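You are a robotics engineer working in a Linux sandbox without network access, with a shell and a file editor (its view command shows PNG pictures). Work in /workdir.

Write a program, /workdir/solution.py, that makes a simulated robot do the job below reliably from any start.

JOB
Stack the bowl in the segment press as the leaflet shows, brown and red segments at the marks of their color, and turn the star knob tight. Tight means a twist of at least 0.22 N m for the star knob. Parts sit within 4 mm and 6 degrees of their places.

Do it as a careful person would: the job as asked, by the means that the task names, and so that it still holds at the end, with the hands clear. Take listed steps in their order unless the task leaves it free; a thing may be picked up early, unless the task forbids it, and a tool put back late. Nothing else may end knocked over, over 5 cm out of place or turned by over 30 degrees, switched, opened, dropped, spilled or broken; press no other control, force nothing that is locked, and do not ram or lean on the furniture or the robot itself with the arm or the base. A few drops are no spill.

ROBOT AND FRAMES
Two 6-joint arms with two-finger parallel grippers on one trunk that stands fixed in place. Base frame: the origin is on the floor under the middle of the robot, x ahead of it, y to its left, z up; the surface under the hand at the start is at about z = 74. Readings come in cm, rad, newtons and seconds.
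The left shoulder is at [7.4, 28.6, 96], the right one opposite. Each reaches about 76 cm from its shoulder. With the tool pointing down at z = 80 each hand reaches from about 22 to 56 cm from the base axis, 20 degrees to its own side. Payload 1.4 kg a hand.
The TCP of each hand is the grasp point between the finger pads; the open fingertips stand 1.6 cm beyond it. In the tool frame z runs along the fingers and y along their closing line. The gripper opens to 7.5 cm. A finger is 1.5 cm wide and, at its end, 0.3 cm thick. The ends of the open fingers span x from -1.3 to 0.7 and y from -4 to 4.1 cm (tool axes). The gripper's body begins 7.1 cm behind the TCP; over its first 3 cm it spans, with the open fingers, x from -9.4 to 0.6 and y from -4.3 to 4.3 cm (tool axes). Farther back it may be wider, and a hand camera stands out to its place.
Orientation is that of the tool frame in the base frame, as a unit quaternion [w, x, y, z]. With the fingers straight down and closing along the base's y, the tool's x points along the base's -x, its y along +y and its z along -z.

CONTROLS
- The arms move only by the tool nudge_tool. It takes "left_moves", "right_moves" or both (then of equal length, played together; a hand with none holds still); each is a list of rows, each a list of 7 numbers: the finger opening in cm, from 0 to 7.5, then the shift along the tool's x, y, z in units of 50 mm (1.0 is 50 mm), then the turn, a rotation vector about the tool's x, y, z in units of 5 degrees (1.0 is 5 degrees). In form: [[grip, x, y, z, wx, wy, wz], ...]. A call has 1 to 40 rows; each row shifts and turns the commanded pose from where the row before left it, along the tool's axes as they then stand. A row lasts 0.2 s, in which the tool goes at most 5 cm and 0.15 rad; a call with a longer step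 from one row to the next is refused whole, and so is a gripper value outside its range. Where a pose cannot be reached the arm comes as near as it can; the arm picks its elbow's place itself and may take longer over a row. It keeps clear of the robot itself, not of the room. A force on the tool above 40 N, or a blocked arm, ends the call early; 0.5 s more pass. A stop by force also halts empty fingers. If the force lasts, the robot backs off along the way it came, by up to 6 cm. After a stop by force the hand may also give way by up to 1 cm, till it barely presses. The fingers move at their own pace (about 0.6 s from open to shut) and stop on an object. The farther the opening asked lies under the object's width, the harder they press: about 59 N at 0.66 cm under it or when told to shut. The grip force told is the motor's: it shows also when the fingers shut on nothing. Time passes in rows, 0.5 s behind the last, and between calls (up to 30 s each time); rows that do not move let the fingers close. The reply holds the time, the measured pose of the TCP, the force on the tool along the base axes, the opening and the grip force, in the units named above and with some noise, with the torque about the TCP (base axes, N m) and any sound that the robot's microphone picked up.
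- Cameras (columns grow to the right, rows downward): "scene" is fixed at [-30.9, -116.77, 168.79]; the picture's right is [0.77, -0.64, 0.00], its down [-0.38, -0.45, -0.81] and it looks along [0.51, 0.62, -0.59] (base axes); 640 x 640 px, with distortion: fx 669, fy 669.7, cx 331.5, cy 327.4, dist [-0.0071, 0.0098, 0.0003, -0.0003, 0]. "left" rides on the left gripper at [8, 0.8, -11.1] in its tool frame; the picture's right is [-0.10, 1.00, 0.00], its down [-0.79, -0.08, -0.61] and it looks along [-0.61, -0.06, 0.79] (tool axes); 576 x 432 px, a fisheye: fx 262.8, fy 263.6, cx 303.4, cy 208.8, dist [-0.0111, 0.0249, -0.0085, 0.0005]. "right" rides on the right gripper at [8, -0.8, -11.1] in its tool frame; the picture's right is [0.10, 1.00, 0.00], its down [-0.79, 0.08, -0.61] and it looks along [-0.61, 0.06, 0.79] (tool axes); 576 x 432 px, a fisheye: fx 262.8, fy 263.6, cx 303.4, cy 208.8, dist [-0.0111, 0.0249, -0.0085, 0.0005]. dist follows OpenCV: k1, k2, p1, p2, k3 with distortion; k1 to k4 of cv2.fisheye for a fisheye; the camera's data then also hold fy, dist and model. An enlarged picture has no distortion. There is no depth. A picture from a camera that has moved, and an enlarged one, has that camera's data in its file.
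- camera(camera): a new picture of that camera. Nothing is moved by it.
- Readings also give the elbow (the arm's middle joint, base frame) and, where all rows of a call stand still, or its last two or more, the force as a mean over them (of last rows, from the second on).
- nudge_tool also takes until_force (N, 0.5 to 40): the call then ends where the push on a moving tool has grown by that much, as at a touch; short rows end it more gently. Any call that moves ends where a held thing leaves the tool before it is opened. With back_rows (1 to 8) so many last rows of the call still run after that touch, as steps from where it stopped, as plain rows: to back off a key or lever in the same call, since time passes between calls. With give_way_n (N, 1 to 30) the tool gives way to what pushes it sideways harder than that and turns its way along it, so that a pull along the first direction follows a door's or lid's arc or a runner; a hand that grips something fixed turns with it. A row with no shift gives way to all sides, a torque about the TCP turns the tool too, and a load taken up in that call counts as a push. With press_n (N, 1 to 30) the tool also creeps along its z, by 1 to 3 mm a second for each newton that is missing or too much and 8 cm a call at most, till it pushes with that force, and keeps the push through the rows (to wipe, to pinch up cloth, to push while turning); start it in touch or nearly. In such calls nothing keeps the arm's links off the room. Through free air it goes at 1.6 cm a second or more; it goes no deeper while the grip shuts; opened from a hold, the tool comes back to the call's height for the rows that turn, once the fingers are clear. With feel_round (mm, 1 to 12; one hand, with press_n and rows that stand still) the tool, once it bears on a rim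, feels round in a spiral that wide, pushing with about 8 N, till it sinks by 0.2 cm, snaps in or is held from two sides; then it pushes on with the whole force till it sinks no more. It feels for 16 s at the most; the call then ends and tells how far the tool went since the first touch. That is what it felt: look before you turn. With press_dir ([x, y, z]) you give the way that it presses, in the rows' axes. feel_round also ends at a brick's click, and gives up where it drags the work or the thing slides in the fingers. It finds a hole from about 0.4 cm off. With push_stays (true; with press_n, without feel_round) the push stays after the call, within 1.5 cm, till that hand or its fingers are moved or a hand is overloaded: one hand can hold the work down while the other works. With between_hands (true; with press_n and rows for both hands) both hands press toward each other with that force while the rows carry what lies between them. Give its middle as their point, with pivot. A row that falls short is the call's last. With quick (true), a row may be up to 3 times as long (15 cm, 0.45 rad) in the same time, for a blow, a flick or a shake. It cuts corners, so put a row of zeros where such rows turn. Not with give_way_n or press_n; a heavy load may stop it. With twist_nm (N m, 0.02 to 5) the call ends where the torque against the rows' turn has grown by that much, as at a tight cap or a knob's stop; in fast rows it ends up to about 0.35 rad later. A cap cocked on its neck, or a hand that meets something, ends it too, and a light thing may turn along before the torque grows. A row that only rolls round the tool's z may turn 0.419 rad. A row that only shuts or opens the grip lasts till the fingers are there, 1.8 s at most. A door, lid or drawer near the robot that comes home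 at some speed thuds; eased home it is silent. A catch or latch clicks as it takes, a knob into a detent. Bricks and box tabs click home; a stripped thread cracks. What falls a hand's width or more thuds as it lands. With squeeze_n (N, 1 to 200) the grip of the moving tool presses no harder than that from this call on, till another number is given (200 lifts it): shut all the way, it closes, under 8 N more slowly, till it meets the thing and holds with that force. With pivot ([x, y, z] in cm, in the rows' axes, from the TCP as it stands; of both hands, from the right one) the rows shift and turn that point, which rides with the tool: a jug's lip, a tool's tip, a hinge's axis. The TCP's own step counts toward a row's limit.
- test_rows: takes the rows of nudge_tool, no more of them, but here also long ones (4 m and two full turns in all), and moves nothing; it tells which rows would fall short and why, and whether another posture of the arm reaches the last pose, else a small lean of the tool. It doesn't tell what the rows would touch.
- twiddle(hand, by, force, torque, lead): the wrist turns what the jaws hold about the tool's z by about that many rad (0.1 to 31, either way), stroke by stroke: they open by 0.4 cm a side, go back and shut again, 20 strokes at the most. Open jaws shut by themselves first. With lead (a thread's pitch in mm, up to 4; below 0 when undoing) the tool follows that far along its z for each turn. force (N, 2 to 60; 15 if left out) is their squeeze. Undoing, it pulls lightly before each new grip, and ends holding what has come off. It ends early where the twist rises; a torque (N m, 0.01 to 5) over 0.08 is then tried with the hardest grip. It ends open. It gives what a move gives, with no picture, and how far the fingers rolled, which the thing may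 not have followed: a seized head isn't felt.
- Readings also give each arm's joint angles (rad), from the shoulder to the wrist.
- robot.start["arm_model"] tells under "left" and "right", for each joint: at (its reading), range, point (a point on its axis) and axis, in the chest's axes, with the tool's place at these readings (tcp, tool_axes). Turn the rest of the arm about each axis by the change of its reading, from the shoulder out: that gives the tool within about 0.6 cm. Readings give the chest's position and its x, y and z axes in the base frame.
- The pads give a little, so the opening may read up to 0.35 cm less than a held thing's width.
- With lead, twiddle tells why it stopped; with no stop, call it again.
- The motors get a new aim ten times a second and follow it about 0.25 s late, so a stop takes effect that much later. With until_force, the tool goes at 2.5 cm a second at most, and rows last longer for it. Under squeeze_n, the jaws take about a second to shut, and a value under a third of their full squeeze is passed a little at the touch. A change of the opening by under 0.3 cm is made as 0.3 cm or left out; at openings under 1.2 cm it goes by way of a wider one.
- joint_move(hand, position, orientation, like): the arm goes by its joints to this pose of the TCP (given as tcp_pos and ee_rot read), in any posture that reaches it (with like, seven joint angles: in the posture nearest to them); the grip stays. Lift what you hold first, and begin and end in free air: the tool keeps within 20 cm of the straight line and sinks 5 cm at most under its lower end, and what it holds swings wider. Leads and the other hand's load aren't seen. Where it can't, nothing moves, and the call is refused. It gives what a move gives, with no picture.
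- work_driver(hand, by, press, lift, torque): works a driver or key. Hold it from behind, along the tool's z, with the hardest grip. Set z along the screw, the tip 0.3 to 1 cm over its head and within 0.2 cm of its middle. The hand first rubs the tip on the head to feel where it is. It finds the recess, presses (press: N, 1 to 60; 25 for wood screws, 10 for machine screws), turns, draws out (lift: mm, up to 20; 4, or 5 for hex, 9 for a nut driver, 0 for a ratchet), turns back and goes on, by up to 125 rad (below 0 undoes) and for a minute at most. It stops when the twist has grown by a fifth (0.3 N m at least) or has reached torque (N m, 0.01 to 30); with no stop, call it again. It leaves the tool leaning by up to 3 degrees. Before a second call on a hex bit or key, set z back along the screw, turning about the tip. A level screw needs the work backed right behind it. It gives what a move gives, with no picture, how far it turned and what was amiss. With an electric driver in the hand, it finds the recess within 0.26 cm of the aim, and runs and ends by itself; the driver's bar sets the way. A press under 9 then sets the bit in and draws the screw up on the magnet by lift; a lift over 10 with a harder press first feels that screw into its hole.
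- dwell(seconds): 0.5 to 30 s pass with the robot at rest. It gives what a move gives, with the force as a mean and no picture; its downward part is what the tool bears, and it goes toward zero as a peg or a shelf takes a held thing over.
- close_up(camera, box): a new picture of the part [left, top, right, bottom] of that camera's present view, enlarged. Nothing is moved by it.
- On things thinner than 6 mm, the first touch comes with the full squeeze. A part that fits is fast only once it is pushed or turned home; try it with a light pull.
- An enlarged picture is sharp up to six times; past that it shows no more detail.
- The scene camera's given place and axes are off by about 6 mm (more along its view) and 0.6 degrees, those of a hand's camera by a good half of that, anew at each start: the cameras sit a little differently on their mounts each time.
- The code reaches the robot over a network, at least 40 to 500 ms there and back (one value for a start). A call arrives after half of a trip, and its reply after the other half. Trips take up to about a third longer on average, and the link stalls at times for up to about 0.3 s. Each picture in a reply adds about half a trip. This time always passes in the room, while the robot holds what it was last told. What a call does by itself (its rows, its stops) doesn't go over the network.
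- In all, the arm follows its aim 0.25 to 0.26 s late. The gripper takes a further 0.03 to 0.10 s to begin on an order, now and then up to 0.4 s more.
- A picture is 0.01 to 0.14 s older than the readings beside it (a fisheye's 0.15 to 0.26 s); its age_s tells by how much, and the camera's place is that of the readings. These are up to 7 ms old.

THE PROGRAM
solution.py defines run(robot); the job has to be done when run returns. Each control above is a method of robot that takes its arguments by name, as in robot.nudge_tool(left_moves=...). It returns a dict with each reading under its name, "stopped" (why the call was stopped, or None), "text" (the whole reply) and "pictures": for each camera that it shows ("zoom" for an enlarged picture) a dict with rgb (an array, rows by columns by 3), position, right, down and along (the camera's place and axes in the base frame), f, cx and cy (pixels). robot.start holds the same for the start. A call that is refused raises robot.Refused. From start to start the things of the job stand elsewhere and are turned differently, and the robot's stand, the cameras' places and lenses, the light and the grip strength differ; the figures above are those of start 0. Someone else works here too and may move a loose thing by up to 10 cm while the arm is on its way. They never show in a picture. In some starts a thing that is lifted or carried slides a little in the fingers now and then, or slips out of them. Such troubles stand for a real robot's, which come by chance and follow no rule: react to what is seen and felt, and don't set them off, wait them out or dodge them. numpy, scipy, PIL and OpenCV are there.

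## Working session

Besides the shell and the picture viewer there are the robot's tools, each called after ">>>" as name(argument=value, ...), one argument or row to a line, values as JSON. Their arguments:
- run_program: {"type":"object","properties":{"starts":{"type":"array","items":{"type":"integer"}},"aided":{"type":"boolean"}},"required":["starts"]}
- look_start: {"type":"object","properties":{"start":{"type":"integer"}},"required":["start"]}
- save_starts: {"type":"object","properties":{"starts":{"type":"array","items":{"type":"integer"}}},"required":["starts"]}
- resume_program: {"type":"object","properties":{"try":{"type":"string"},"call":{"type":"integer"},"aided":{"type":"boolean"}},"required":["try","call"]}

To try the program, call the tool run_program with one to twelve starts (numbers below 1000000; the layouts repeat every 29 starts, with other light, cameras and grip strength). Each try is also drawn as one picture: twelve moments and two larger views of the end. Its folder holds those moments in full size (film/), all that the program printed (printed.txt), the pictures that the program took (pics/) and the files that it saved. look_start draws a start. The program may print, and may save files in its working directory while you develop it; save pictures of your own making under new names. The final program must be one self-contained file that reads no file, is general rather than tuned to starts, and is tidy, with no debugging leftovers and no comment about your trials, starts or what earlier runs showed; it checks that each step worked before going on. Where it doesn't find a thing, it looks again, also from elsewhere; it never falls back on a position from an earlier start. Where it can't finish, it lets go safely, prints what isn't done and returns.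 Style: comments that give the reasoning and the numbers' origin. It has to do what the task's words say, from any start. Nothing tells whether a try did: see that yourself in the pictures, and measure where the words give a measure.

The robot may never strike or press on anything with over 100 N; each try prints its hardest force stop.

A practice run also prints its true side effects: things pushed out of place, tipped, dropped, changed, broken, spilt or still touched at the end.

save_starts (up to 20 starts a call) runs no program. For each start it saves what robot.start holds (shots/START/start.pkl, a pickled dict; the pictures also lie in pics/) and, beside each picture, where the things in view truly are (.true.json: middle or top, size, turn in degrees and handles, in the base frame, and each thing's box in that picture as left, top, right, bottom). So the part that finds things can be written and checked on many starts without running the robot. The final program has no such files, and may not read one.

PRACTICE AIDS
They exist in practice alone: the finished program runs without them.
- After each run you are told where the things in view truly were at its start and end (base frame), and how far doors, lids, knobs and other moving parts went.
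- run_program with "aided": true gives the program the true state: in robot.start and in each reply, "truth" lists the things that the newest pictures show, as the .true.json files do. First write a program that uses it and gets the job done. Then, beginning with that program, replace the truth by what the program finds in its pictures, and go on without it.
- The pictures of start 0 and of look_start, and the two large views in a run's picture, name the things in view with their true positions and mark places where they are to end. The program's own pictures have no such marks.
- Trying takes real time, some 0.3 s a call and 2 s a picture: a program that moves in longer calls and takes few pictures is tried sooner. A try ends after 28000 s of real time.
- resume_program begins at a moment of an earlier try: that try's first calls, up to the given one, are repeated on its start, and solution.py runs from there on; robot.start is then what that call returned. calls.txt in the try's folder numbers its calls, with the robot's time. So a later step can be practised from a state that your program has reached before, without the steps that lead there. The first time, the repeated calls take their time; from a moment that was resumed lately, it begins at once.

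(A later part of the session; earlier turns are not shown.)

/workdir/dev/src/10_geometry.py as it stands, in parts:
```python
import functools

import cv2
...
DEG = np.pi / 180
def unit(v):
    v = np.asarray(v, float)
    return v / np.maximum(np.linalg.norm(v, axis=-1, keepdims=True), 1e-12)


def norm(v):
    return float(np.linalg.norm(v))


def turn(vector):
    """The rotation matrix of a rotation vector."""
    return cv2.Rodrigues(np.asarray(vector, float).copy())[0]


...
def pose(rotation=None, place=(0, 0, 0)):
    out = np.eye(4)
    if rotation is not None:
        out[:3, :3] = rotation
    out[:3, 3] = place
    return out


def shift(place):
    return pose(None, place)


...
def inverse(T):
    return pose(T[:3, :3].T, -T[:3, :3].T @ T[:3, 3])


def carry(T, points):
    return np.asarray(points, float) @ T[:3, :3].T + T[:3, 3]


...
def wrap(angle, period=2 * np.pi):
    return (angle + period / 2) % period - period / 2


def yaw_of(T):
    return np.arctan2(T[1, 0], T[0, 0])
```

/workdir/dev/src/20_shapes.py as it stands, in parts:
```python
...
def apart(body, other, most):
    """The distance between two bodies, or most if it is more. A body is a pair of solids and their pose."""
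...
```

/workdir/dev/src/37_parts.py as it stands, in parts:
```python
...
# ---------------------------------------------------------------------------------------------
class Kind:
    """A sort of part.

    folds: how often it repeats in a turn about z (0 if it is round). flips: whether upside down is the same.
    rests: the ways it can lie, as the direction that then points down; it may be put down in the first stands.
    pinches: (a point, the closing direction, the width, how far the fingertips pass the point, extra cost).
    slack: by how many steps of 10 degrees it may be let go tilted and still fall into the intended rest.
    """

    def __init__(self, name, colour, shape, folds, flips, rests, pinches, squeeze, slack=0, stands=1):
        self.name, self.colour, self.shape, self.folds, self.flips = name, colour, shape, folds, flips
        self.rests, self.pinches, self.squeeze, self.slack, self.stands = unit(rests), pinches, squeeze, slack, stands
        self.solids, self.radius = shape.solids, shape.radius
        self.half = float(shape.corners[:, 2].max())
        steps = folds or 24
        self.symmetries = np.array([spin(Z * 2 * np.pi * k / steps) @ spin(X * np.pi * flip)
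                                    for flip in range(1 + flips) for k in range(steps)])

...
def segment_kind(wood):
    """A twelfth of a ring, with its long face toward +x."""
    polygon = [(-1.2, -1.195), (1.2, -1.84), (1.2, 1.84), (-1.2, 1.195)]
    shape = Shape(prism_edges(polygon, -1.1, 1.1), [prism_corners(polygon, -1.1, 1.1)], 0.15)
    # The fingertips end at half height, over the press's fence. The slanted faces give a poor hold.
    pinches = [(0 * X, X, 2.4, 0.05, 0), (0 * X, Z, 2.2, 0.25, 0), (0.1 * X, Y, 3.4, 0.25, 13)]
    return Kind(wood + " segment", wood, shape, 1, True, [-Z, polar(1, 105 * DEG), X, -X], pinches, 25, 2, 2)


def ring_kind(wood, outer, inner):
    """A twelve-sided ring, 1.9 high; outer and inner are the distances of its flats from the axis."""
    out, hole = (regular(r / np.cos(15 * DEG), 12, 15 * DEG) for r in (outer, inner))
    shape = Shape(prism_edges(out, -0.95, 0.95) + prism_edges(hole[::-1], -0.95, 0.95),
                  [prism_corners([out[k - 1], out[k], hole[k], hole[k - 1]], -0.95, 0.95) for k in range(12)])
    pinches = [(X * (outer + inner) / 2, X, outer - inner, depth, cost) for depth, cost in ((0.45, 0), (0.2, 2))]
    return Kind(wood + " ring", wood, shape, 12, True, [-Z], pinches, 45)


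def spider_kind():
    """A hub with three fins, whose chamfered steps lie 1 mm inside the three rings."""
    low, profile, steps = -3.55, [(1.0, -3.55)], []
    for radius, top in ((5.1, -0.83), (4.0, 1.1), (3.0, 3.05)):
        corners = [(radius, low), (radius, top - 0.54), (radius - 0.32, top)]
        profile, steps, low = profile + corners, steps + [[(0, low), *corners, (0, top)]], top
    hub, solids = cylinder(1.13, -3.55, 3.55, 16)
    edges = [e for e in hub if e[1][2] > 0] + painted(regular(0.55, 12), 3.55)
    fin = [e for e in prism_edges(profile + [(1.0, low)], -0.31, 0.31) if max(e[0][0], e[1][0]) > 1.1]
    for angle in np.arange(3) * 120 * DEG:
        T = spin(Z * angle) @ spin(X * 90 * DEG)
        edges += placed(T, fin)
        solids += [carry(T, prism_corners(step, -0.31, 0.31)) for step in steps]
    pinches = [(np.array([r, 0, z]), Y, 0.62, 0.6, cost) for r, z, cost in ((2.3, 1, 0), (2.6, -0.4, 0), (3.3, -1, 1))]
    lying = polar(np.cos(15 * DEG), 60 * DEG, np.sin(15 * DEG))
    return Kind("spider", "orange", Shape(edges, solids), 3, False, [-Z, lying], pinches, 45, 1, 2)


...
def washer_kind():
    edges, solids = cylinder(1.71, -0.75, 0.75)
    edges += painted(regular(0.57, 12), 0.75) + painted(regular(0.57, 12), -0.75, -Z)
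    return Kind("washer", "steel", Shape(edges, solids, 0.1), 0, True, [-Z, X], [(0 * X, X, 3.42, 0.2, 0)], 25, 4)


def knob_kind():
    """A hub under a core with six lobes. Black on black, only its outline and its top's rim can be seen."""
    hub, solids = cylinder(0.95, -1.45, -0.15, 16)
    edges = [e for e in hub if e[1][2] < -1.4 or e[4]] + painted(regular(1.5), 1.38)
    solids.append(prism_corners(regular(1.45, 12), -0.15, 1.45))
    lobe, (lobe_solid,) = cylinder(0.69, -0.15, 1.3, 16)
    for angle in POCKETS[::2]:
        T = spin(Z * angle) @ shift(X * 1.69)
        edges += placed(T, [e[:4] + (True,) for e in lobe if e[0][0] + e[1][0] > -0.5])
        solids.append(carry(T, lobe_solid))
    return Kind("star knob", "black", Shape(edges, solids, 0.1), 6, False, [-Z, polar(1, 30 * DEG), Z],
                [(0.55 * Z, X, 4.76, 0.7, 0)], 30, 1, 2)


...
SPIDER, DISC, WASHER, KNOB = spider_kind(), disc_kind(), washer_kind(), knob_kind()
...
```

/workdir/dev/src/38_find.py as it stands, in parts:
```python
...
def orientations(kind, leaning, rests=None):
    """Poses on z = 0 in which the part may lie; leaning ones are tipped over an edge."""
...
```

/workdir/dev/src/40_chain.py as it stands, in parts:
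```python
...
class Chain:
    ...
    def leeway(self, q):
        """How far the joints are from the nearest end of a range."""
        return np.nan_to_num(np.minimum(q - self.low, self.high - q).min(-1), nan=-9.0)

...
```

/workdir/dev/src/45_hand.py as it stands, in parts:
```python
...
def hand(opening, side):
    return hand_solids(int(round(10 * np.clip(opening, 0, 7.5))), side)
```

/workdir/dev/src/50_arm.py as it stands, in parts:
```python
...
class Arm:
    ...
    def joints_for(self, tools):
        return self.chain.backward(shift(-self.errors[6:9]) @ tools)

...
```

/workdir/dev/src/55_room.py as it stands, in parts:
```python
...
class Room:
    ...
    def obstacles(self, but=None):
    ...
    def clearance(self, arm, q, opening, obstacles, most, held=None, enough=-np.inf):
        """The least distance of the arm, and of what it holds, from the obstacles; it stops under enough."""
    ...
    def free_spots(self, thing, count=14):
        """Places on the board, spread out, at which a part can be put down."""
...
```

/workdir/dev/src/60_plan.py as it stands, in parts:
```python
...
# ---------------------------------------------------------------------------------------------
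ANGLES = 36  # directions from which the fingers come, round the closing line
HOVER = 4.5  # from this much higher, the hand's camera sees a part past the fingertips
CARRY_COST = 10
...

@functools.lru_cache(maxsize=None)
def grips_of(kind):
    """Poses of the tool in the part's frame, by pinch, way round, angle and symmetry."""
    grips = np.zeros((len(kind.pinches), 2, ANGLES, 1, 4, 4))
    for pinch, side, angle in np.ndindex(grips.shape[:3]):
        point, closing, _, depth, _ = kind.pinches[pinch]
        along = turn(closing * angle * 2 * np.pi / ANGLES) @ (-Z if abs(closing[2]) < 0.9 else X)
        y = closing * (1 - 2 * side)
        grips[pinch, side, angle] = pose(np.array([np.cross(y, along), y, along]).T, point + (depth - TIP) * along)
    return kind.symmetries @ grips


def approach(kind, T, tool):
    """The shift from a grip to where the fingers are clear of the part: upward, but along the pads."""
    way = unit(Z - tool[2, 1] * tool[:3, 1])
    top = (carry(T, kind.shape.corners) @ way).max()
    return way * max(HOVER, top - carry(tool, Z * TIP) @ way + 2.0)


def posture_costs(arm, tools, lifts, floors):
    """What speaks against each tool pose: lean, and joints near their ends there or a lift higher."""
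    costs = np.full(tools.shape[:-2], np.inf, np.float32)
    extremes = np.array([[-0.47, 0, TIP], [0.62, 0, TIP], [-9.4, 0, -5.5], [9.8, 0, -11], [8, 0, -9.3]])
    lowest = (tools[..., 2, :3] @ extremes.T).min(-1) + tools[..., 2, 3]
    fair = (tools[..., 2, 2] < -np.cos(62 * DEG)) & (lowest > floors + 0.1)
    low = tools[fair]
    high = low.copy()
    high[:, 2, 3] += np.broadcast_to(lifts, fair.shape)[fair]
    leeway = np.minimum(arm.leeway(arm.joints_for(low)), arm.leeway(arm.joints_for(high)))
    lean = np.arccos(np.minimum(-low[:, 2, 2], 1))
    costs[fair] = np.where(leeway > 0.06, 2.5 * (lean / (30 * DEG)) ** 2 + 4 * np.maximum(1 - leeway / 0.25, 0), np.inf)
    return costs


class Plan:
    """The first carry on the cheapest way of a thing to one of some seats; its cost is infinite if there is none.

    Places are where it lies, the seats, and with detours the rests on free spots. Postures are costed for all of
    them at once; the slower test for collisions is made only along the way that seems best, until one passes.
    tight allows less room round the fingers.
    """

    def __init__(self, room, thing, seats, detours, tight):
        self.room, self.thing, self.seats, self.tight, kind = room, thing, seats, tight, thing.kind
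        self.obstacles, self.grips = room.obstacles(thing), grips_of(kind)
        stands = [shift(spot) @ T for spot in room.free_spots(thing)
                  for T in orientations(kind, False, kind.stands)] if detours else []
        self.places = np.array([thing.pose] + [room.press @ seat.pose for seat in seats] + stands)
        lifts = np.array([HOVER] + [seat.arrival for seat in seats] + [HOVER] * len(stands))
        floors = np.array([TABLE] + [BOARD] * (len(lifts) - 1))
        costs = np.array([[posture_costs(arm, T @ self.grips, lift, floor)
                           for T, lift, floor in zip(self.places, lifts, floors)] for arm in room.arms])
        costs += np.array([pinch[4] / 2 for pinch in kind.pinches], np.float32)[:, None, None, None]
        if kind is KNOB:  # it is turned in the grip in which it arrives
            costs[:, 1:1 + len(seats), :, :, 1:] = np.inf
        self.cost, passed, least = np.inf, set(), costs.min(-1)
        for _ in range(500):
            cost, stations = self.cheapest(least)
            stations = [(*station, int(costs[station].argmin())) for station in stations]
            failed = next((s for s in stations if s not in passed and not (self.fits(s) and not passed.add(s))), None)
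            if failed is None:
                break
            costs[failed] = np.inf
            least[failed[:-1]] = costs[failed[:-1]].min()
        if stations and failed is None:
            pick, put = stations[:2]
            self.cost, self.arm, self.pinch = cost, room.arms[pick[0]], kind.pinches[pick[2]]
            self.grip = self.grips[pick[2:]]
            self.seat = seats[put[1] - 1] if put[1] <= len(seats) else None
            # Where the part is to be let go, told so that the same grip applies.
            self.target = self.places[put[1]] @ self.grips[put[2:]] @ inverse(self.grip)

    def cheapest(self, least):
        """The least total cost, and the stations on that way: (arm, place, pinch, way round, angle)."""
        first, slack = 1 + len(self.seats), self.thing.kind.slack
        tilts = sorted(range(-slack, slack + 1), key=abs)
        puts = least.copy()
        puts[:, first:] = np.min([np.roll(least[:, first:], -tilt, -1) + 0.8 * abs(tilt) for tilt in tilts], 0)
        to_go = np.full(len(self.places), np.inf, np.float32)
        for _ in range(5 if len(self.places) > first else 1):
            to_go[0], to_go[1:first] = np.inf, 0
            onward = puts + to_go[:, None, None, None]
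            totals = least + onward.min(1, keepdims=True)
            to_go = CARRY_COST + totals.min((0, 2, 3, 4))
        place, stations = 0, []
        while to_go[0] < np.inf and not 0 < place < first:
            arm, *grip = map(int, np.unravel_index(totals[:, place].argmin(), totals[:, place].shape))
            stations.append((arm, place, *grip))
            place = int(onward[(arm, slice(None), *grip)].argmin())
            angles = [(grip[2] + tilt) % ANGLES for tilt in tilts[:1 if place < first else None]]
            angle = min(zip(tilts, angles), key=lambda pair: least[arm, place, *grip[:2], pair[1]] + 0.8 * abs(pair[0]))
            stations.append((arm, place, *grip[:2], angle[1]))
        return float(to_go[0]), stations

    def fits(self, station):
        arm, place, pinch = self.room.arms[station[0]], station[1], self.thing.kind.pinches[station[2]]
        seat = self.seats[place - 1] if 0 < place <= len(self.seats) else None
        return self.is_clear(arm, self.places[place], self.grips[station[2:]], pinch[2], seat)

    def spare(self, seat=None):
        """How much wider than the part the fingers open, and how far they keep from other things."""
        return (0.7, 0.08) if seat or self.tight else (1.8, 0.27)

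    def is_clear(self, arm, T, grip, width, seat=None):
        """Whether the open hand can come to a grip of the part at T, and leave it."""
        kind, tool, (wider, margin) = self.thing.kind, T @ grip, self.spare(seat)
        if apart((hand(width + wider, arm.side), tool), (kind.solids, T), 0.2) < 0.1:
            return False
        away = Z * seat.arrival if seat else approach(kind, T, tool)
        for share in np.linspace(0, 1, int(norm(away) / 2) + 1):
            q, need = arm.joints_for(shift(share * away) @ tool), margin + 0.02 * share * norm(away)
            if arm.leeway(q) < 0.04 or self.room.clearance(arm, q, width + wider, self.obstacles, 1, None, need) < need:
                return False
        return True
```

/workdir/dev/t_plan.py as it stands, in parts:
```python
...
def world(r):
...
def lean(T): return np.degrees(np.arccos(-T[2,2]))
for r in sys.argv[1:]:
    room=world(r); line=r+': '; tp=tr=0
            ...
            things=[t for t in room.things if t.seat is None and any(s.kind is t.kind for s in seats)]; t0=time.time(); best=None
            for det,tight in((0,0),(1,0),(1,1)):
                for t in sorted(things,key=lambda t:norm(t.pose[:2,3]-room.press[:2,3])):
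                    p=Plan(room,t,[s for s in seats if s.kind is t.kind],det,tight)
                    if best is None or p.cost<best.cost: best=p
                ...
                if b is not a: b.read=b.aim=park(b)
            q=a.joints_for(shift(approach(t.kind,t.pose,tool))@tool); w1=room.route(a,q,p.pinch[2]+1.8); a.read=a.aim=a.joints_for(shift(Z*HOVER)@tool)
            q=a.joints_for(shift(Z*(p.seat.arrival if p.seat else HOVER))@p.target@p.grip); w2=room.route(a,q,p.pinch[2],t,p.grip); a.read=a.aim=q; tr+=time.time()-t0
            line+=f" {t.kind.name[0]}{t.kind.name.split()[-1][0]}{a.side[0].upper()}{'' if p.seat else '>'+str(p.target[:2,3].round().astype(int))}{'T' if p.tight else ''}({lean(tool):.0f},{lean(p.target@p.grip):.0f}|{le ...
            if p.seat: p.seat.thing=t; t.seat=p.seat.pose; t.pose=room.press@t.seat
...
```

```bash
cd /workdir/dev; python3 - <<'E'
s=open('t_plan.py').read()
i=s.index("for r in sys.argv[1:]:")
open('w_world.py','w').write(s[:i]); open('t_plan.py','w').write('from w_world import *\n'+s[i:])
E
cat > t_why.py <<'E'
from w_world import *
from collections import Counter
def why(r,pred,keep=lambda t:True):
    room=world(r); t=[t for t in room.things if pred(t)][0]; room.things=[x for x in room.things if x is t or keep(x)]; k=t.kind; G=grips_of(k); ob=room.obstacles(t)
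    names=['board']+['press']+[x.kind.name for x in room.things if x is not t]+['table','trunk','behind']
    print(r,k.name,t.pose[:3,3],'yaw',yaw_of(t.pose)/DEG,'tilt',np.degrees(np.arccos(abs(t.pose[2,2]))),'board back',room.ground.pose[0,3]+room.ground.half[0])
    for a in room.arms:
        c=posture_costs(a,t.pose@G,HOVER,TABLE); C=Counter()
        for st in np.argwhere(np.isfinite(c)):
            T=t.pose@G[tuple(st)]; w=k.pinches[st[0]][2]; bad=[]
            if apart((hand(w+.7,a.side),T),t.body,.2)<.1: bad.append('self')
            for h in(0,1):
                q=a.joints_for(shift(h*approach(k,t.pose,T))@T)
                if a.leeway(q)<.04: bad.append('reach'); continue
                bad+=[n for n,o in zip(names,ob) if room.clearance(a,q,w+.7,[o],1)<.08]
            C[(int(st[0]),round(lean(T)),tuple(sorted(set(bad))))]+=1
        print('  ',a.side,norm((t.pose[:3,3]-a.foot)[:2]).__round__(1),sorted(C.items()))
if __name__=='__main__':
    why('10_3',lambda t:t.kind is MAPLE and norm(t.pose[:2,3]-[20,3])<2,lambda t:False)
    why('10_8',lambda t:t.kind is SPIDER,lambda t:t.kind.radius>3)
    why('9_7',lambda t:t.kind is SPIDER,lambda t:t.kind.radius>3)
    why('10_23',lambda t:t.kind is RINGS[2],lambda t:t.kind is DISC)
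E
python3 t_why.py
```

```text
10_3 maple segment [19.595  2.937 76.782] yaw -31.075980802573053 tilt 0.37323869455349584 board back 57.97049129154808
   left 30.3 [((0, 0, ('trunk',)), 2), ((0, 10, ('trunk',)), 6), ((0, 20, ('trunk',)), 6), ((0, 30, ()), 2), ((0, 30, ('trunk',)), 4), ((0, 40, ()), 2), ((0, 40, ('trunk',)), 4), ((0, 50, ('trunk',)), 2), ((0, 60, ('board',)), 2), ((2, 0, ('trunk',)), 2), ((2, 10, ('trunk',)), 4), ((2, 20, ('trunk',)), 4), ((2, 30, ()), 2), ((2, 30, ('trunk',)), 2), ((2, 40, ('trunk',)), 2), ((2, 50, ('trunk',)), 2), ((2, 60, ('trunk',)), 2)]
   right 35.6 [((0, 0, ('trunk',)), 2), ((0, 10, ('trunk',)), 4), ((0, 20, ()), 2), ((0, 20, ('trunk',)), 2), ((0, 30, ('trunk',)), 2), ((0, 40, ('trunk',)), 2), ((0, 50, ('trunk',)), 2), ((0, 60, ('trunk',)), 2), ((2, 0, ('trunk',)), 4), ((2, 10, ('trunk',)), 8), ((2, 20, ('trunk',)), 8), ((2, 30, ()), 2), ((2, 30, ('trunk',)), 6), ((2, 40, ()), 2), ((2, 40, ('trunk',)), 4), ((2, 50, ()), 2), ((2, 60, ('board',)), 2)]
10_8 spider [ 73.844 -20.369  78.822] yaw 58.65342280483105 tilt 0.31506421708162835 board back 77.70582694285028
   left 84.5 []
   right 68.5 [((0, 50, ()), 1), ((0, 60, ('press',)), 1), ((1, 50, ()), 1), ((1, 60, ('press',)), 1), ((2, 50, ('press',)), 1), ((2, 60, ('board', 'press')), 1)]
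9_7 spider [63.705 62.955 79.146] yaw 31.52362300304389 tilt 0.10001351472489421 board back 68.94374855498755
   left 66.5 [((0, 60, ('self',)), 1), ((1, 60, ('self',)), 1), ((2, 60, ('self',)), 1)]
   right 109.4 []
10_23 padauk ring [ 68.033 -57.797  76.638] yaw 9.98439533269717 tilt 0.17542275186804274 board back 69.71905947933327
   left 107.5 []
   right 68.0 [((0, 50, ('self',)), 8), ((0, 60, ('board', 'self')), 8), ((1, 50, ('self',)), 8), ((1, 60, ('board', 'self')), 8)]
```

```bash
cd /workdir/dev; python3 - <<'E'
p='src/37_parts.py'; s=open(p).read()
s=s.replace('''class Kind:
''','''# The fingers close along a line through a point, on that width; their tips pass the point by depth.
Pinch = collections.namedtuple("Pinch", "point closing width depth cost")


class Kind:
''')
s=s.replace("    pinches: (a point, the closing direction, the width, how far the fingertips pass the point, extra cost).\n","")
s=s.replace("slack: by how many steps of 10 degrees it may be let go tilted and still fall into the intended rest.","slack: by how many degrees it may be let go tilted and still fall into the intended rest.")
s=s.replace("        self.rests, self.pinches, self.squeeze, self.slack, self.stands = unit(rests), pinches, squeeze, slack, stands\n","        self.rests, self.squeeze, self.slack, self.stands = unit(rests), squeeze, slack, stands\n        self.pinches = [Pinch(tuple(point), tuple(closing), *rest) for point, closing, *rest in pinches]\n")
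s=s.replace("pinches, 25, 2, 2)","pinches, 25, 20, 2)").replace("pinches, 45, 1, 2)","pinches, 45, 15, 2)").replace("0)], 25, 4)","0)], 25, 35)").replace("0)], 30, 1, 2)","0)], 30, 10, 2)")
s=s.replace("for depth, cost in ((0.45, 0), (0.2, 2))]","for depth, cost in ((0.45, 0), (0.1, 2), (-0.2, 5))]").replace("    pinches = [(X * (outer + inner) / 2, X, outer - inner, depth, cost) for depth","    pinches = [(X * (outer + inner) / 2, X, outer - inner, depth, cost)\n               for depth")
s=s.replace("[(np.array([r, 0, z]), Y, 0.62, 0.6, cost) for r, z, cost in ((2.3, 1, 0), (2.6, -0.4, 0), (3.3, -1, 1))]","[((r, 0, z), Y, 0.62, 0.6, cost) for r, z, cost in ((2.4, 1.2, 0), (2.9, -0.2, 0), (3.8, -1.6, 2))]")
open(p,'w').write(s)
p='src/10_geometry.py'; s=open(p).read(); s=s.replace("import functools\n","import collections\nimport functools\n"); open(p,'w').write(s)
p='src/60_plan.py'; s=open(p).read()
s=s.replace("ANGLES = 36  # directions from which the fingers come, round the closing line","ANGLES = 72  # directions from which the fingers come, round the closing line")
old=s[s.index('@functools.lru_cache'):s.index('def approach')]
s=s.replace(old,'''@functools.lru_cache(maxsize=None)
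def grips_of(kind, pinch):
    """The tool's poses in the part's frame by way round and angle, and whether only the pads touch it there."""
    point, closing = np.array(pinch.point), np.array(pinch.closing)
    first = unit(np.cross(closing, np.cross(-Z if abs(closing[2]) < 0.9 else X, closing)))
    grips, fair = np.zeros((2, ANGLES, 4, 4)), np.zeros((2, ANGLES), bool)
    for side, angle in np.ndindex(2, ANGLES):
        y, z = closing * (1 - 2 * side), turn(closing * angle * 2 * np.pi / ANGLES) @ first
        grips[side, angle] = grip = pose(np.array([np.cross(y, z), y, z]).T, point + (pinch.depth - TIP) * z)
        fair[side, angle] = all(apart((hand(pinch.width + wider, "left"), grip), (kind.solids, FIXED), 1) > 0.05
                                for wider in (0.3, 1.8))
    return grips, fair


def skewed(pinch):
    """Pinches that meet the faces 13 degrees askew. They hold well enough to bring a part to a better place."""
    closing = np.array(pinch.closing)
    across = np.cross(closing, Z if abs(closing[2]) < 0.9 else X)
    return [pinch._replace(closing=tuple(turn(13 * DEG * axis) @ closing), width=pinch.width + 0.4, cost=pinch.cost + 6)
            for axis in (across, -across, np.cross(across, closing), np.cross(closing, across))]


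''')
s=s[:s.index('class Plan:')]+'''class Plan:
    """The first carry on the cheapest way of a thing to one of some seats; its cost is infinite if there is none.

    Places are where it lies, the seats, and rests on free spots. Postures are costed for all of them at once; the
    slower test for collisions is made only along the way that seems best, until a way passes.
    effort 0 allows one carry only, 1 detours, 2 also skewed pinches and less room round the fingers.
    held is the arm, the grip and the pinch of a thing that has been picked up already.
    """

    def __init__(self, room, thing, seats, effort, held=None):
        self.room, self.thing, self.seats, self.effort, kind = room, thing, seats, effort, thing.kind
        self.obstacles, self.first = room.obstacles(thing), 1 + len(seats)
        self.pinches = kind.pinches + [other for pinch in kind.pinches for other in skewed(pinch)
                                       if effort == 2 and pinch.cost < 10]
        if held:
            arm, grip, pinch = held
            self.pinches.append(pinch._replace(point=tuple(carry(grip, Z * (TIP - pinch.depth))),
                                               closing=tuple(grip[:3, 1]), cost=0))
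        grips, fair = map(np.array, zip(*(grips_of(kind, pinch) for pinch in self.pinches)))
        self.grips = kind.symmetries @ grips[:, :, :, None]
        stands = [shift(spot) @ T for spot in room.free_spots(thing, 18 - 5 * effort)
                  for T in orientations(kind, False, kind.stands)[::1 + (kind.folds == 1)]] if effort else []
        self.places = np.array([thing.pose] + [room.press @ seat.pose for seat in seats] + stands)
        lifts = [HOVER] + [seat.arrival for seat in seats] + [HOVER] * len(stands)
        costs = np.stack([posture_costs(room.arms, T @ self.grips, lift, BOARD if number else TABLE)
                          for number, (T, lift) in enumerate(zip(self.places, lifts))], 1)
        fair[-1] |= bool(held)
        costs += np.where(fair, np.array([pinch.cost / 2 for pinch in self.pinches])[:, None, None], np.inf)[..., None]
        for end in (thing.pose, room.press):  # short carries are better
            costs[:, self.first:].T[...] += 0.02 * np.linalg.norm((self.places - end)[self.first:, :2, 3], axis=1)[:, None]
        costs[:, 1:self.first, len(kind.pinches):len(self.pinches) - bool(held)] = np.inf
        if kind is KNOB:  # it is turned in the grip in which it arrives
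            costs[:, 1:self.first, self.grips[..., 2, 2] > -0.995] = np.inf
        passed = set()
        if held:
            angle = int((grips[-1, 0, :, :3, 2] @ grip[:3, 2]).argmax())
            station = room.arms.index(arm), 0, len(self.pinches) - 1, 0, angle, 0
            costs[:, 0], costs[:, :, -1][:, :, :, np.abs(wrap(np.arange(ANGLES) - angle, ANGLES)) > 8] = np.inf, np.inf
            costs[station] = 0
            passed.add(station)
        self.cost = np.inf
        self.choose(costs, passed)

    def choose(self, costs, passed):
        least = costs.min(-1)
        for _ in range(150):
            cost, stations = self.cheapest(least)
            stations = [(*station, int(costs[station].argmin())) for station in stations]
            doubtful = [station for station in stations if station not in passed]
            for arm, place, pinch, side, angle, symmetry in doubtful:
                # Neighbours of a grip that fails are likely to be tried next, so they are tested right away.
                for step in sorted(range(-4, 5), key=abs):
                    station = arm, place, pinch, side, (angle + step) % ANGLES, symmetry
                    if station not in passed and costs[station] < np.inf:
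                        if self.fits(station):
                            passed.add(station)
                            break
                        costs[station] = np.inf
                        least[station[:-1]] = costs[station[:-1]].min()
            if all(station in passed for station in stations):
                break
        if stations and all(station in passed for station in stations):
            pick, put = stations[:2]
            self.cost, self.arm, self.pinch = cost, self.room.arms[pick[0]], self.pinches[pick[2]]
            self.grip, self.seat = self.grips[pick[2:]], self.seat_at(put[1])
            # Where the part is to be let go, told so that the same grip applies.
            self.target = self.places[put[1]] @ self.grips[put[2:]] @ inverse(self.grip)

    def cheapest(self, least):
        """The least total cost, and the stations on that way: (arm, place, pinch, way round, angle)."""
        first, slack = self.first, self.thing.kind.slack * ANGLES // 360
        tilts = np.arange(-slack, slack + 1)
        puts = least.copy()
        for tilt in tilts:
            np.minimum(puts[:, first:], np.roll(least[:, first:], -tilt, -1) + 0.4 * abs(int(tilt)), puts[:, first:])
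        to_go = np.full(len(self.places), np.inf, np.float32)
        for _ in range(4 if len(self.places) > first else 1):
            to_go[0], to_go[1:first] = np.inf, 0
            onward = puts + to_go[:, None, None, None]
            totals = least + onward.min(1, keepdims=True)
            to_go = CARRY_COST + totals.min((0, 2, 3, 4))
        place, stations = 0, []
        while to_go[0] < np.inf and not 0 < place < first:
            arm, pinch, side, angle = map(int, np.unravel_index(totals[:, place].argmin(), totals[:, place].shape))
            stations.append((arm, place, pinch, side, angle))
            place = int(onward[arm, :, pinch, side, angle].argmin())
            if place >= first:
                angles = (angle + tilts) % ANGLES
                angle = int(angles[(least[arm, place, pinch, side, angles] + 0.4 * np.abs(tilts)).argmin()])
            stations.append((arm, place, pinch, side, angle))
        return float(to_go[0]), stations

    def seat_at(self, place):
        return self.seats[place - 1] if 0 < place < self.first else None

    def fits(self, station):
        arm, place, pinch = station[:3]
        return self.is_clear(self.room.arms[arm], self.places[place], self.grips[station[2:]],
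                             self.pinches[pinch].width, self.seat_at(place))

    def spare(self, seat=None):
        """How much wider than the part the fingers open, and how far they keep from other things."""
        return (0.7, 0.08) if seat or self.effort == 2 else (1.8, 0.27)

    def is_clear(self, arm, T, grip, width, seat=None):
        """Whether the open hand can come to a grip of the part at T, and leave it."""
        tool, (wider, margin) = T @ grip, self.spare(seat)
        away = Z * seat.arrival if seat else approach(self.thing.kind, T, tool)
        for share in np.linspace(0, 1, int(norm(away) / 2) + 1):
            q, need = arm.joints_for(shift(share * away) @ tool), margin + 0.02 * share * norm(away)
            if arm.leeway(q) < 0.04 or self.room.clearance(arm, q, width + wider, self.obstacles, 1, None, need) < need:
                return False
        return True
'''
old=s[s.index('def posture_costs'):s.index('class Plan:')]
s=s.replace(old,'''def posture_costs(arms, tools, lift, floor):
    """What speaks against each tool pose, for each arm: lean, and joints near their ends there or a lift higher."""
    costs = np.full((len(arms), *tools.shape[:-2]), np.inf, np.float32)
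    extremes = np.array([[-0.47, 0, TIP], [0.62, 0, TIP], [-9.4, 0, -5.5], [9.8, 0, -11], [8.2, 0, -9.3]])
    lowest = (tools[..., 2, :3] @ extremes.T).min(-1) + tools[..., 2, 3]
    fair = (tools[..., 2, 2] < -np.cos(63 * DEG)) & (lowest > floor + 0.1)
    low = tools[fair]
    lean = np.arccos(np.minimum(-low[:, 2, 2], 1))
    for arm, cost in zip(arms, costs):
        if len(low) and np.linalg.norm(low[:, :2, 3] - arm.foot[:2], axis=1).min() < 74:
            leeway = arm.leeway(arm.joints_for(np.array([low, shift(Z * lift) @ low]))).min(0)
            strain = 2.5 * (lean / (30 * DEG)) ** 2 + 4 * np.maximum(1 - leeway / 0.25, 0)
            cost[fair] = np.where(leeway > 0.06, strain, np.inf)
    return costs


''')
open(p,'w').write(s)
p='t_plan.py'; s=open(p).read()
s=s.replace("for det,tight in((0,0),(1,0),(1,1)):","for det in range(3):").replace("det,tight)","det)").replace("p.pinch[2]","p.pinch.width").replace("'T' if p.tight","'T' if p.effort==2")
open(p,'w').write(s)
E
export OMP_NUM_THREADS=1 OPENBLAS_NUM_THREADS=1; (timeout 570 python3 t_plan.py 10_3 10_8 > /tmp/o1 2>&1 & timeout 570 python3 t_plan.py 9_7 10_23 > /tmp/o2 2>&1; wait); cat /tmp/o1 /tmp/o2
```

```text
10_3:  wsR(0,0|1,3) wsR(5,5|4,1) psL(10,10|1,1) psR(30,30|1,1) wsL>[23 12](30,15|1,1) wsR(0,0|1,2) psL>[29 13](15,15|1,1) psR(5,5|1,9) msR(0,0|8,2) msR(0,0|2,2) msR(1,0|2,2) msR(5,5|2,6) msL>[26 -2](50,30|2,2) msR(0,0|1,2) msL>[25  3](30,15|2,4) msR(5,5|1,2) ssR(30,30|2,2) wrR(0,0|1,2) mrR(9,10|3,3) prR(25,25|2,3) bdR(0,0|2,2) wwR(22,25|2,3) skR>[25 -2](41,40|3,3) skR(0,0|2,2)  plan 20s route 15s
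10_8:  wsR(35,35|2,3) wsL>[41 16](20,15|1,1) wsR(30,30|1,2) wsL>[43 10](0,0|1,1) wsR(20,20|1,1) psL>[43 11](0,0|1,1) psR(25,25|1,1) psL>[43 11](5,5|1,1) psR(25,25|1,6) psL>[43 11](35,35|1,2) psR(25,25|1,3) msR(5,5|3,4) msR(15,15|7,5) msR(26,25|5,3) msR(35,35|3,2) msL>[41 -5](21,20|1,1) msR(0,0|2,2) msR>[43 -4](0,0|2,1) msR(5,5|1,2) ssRT(50,50|2,3) wrR(0,0|2,3) mrR(25,25|1,3) NOPLAN padauk ring [ 71. -59.  76.] bdR(35,35|3,2) wwR(10,10|2,3) skR(5,5|3,2)  plan 19s route 11s
9_7:  wsL(1,0|1,4) wsL(10,10|5,5) wsL(4,5|3,1) psL>[34 62](21,20|1,1) psL(0,0|1,3) psL>[34 62](38,45|4,1) psL(0,0|2,2) psL>[34 62]T(35,20|2,2) psL>[34 62](38,35|3,3) psL(0,0|1,1) msL(0,0|2,6) msL(0,0|6,3) msL(1,0|3,2) msL(1,0|2,5) msL(6,5|4,2) msL>[41 47](1,0|1,1) msL(0,0|1,2) ssL>[50 51]T(60,45|2,2) ssL(5,5|2,2) wrL(1,0|2,3) mrL(10,10|3,3) prR>[50  8]T(42,55|1,1) prL(10,10|1,3) bdL(20,20|3,2) wwL>[35  9]T(10,45|2,2) wwL(0,0|3,3) skL(0,0|2,2)  plan 20s route 12s
10_23:  wsR(5,5|1,4) wsR(15,15|3,1) wsL(10,10|1,2) psR(25,25|1,7) psL(26,30|1,1) psR(30,30|1,2) msR(0,0|3,3) msR(0,0|7,5) msR(1,0|3,2) msR(10,10|1,3) msR>[36 -3](29,45|5,3) msR(0,0|2,2) msL>[35 -3](20,50|1,2) msR(0,0|2,2) ssL(40,40|1,3) wrR(0,0|1,3) mrR(10,10|2,3) prR>[45  0]T(50,50|3,3) prR(10,10|2,3) bdR(30,30|3,2) wwR(45,45|2,3) skR(0,0|3,2)  plan 8s route 12s
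```

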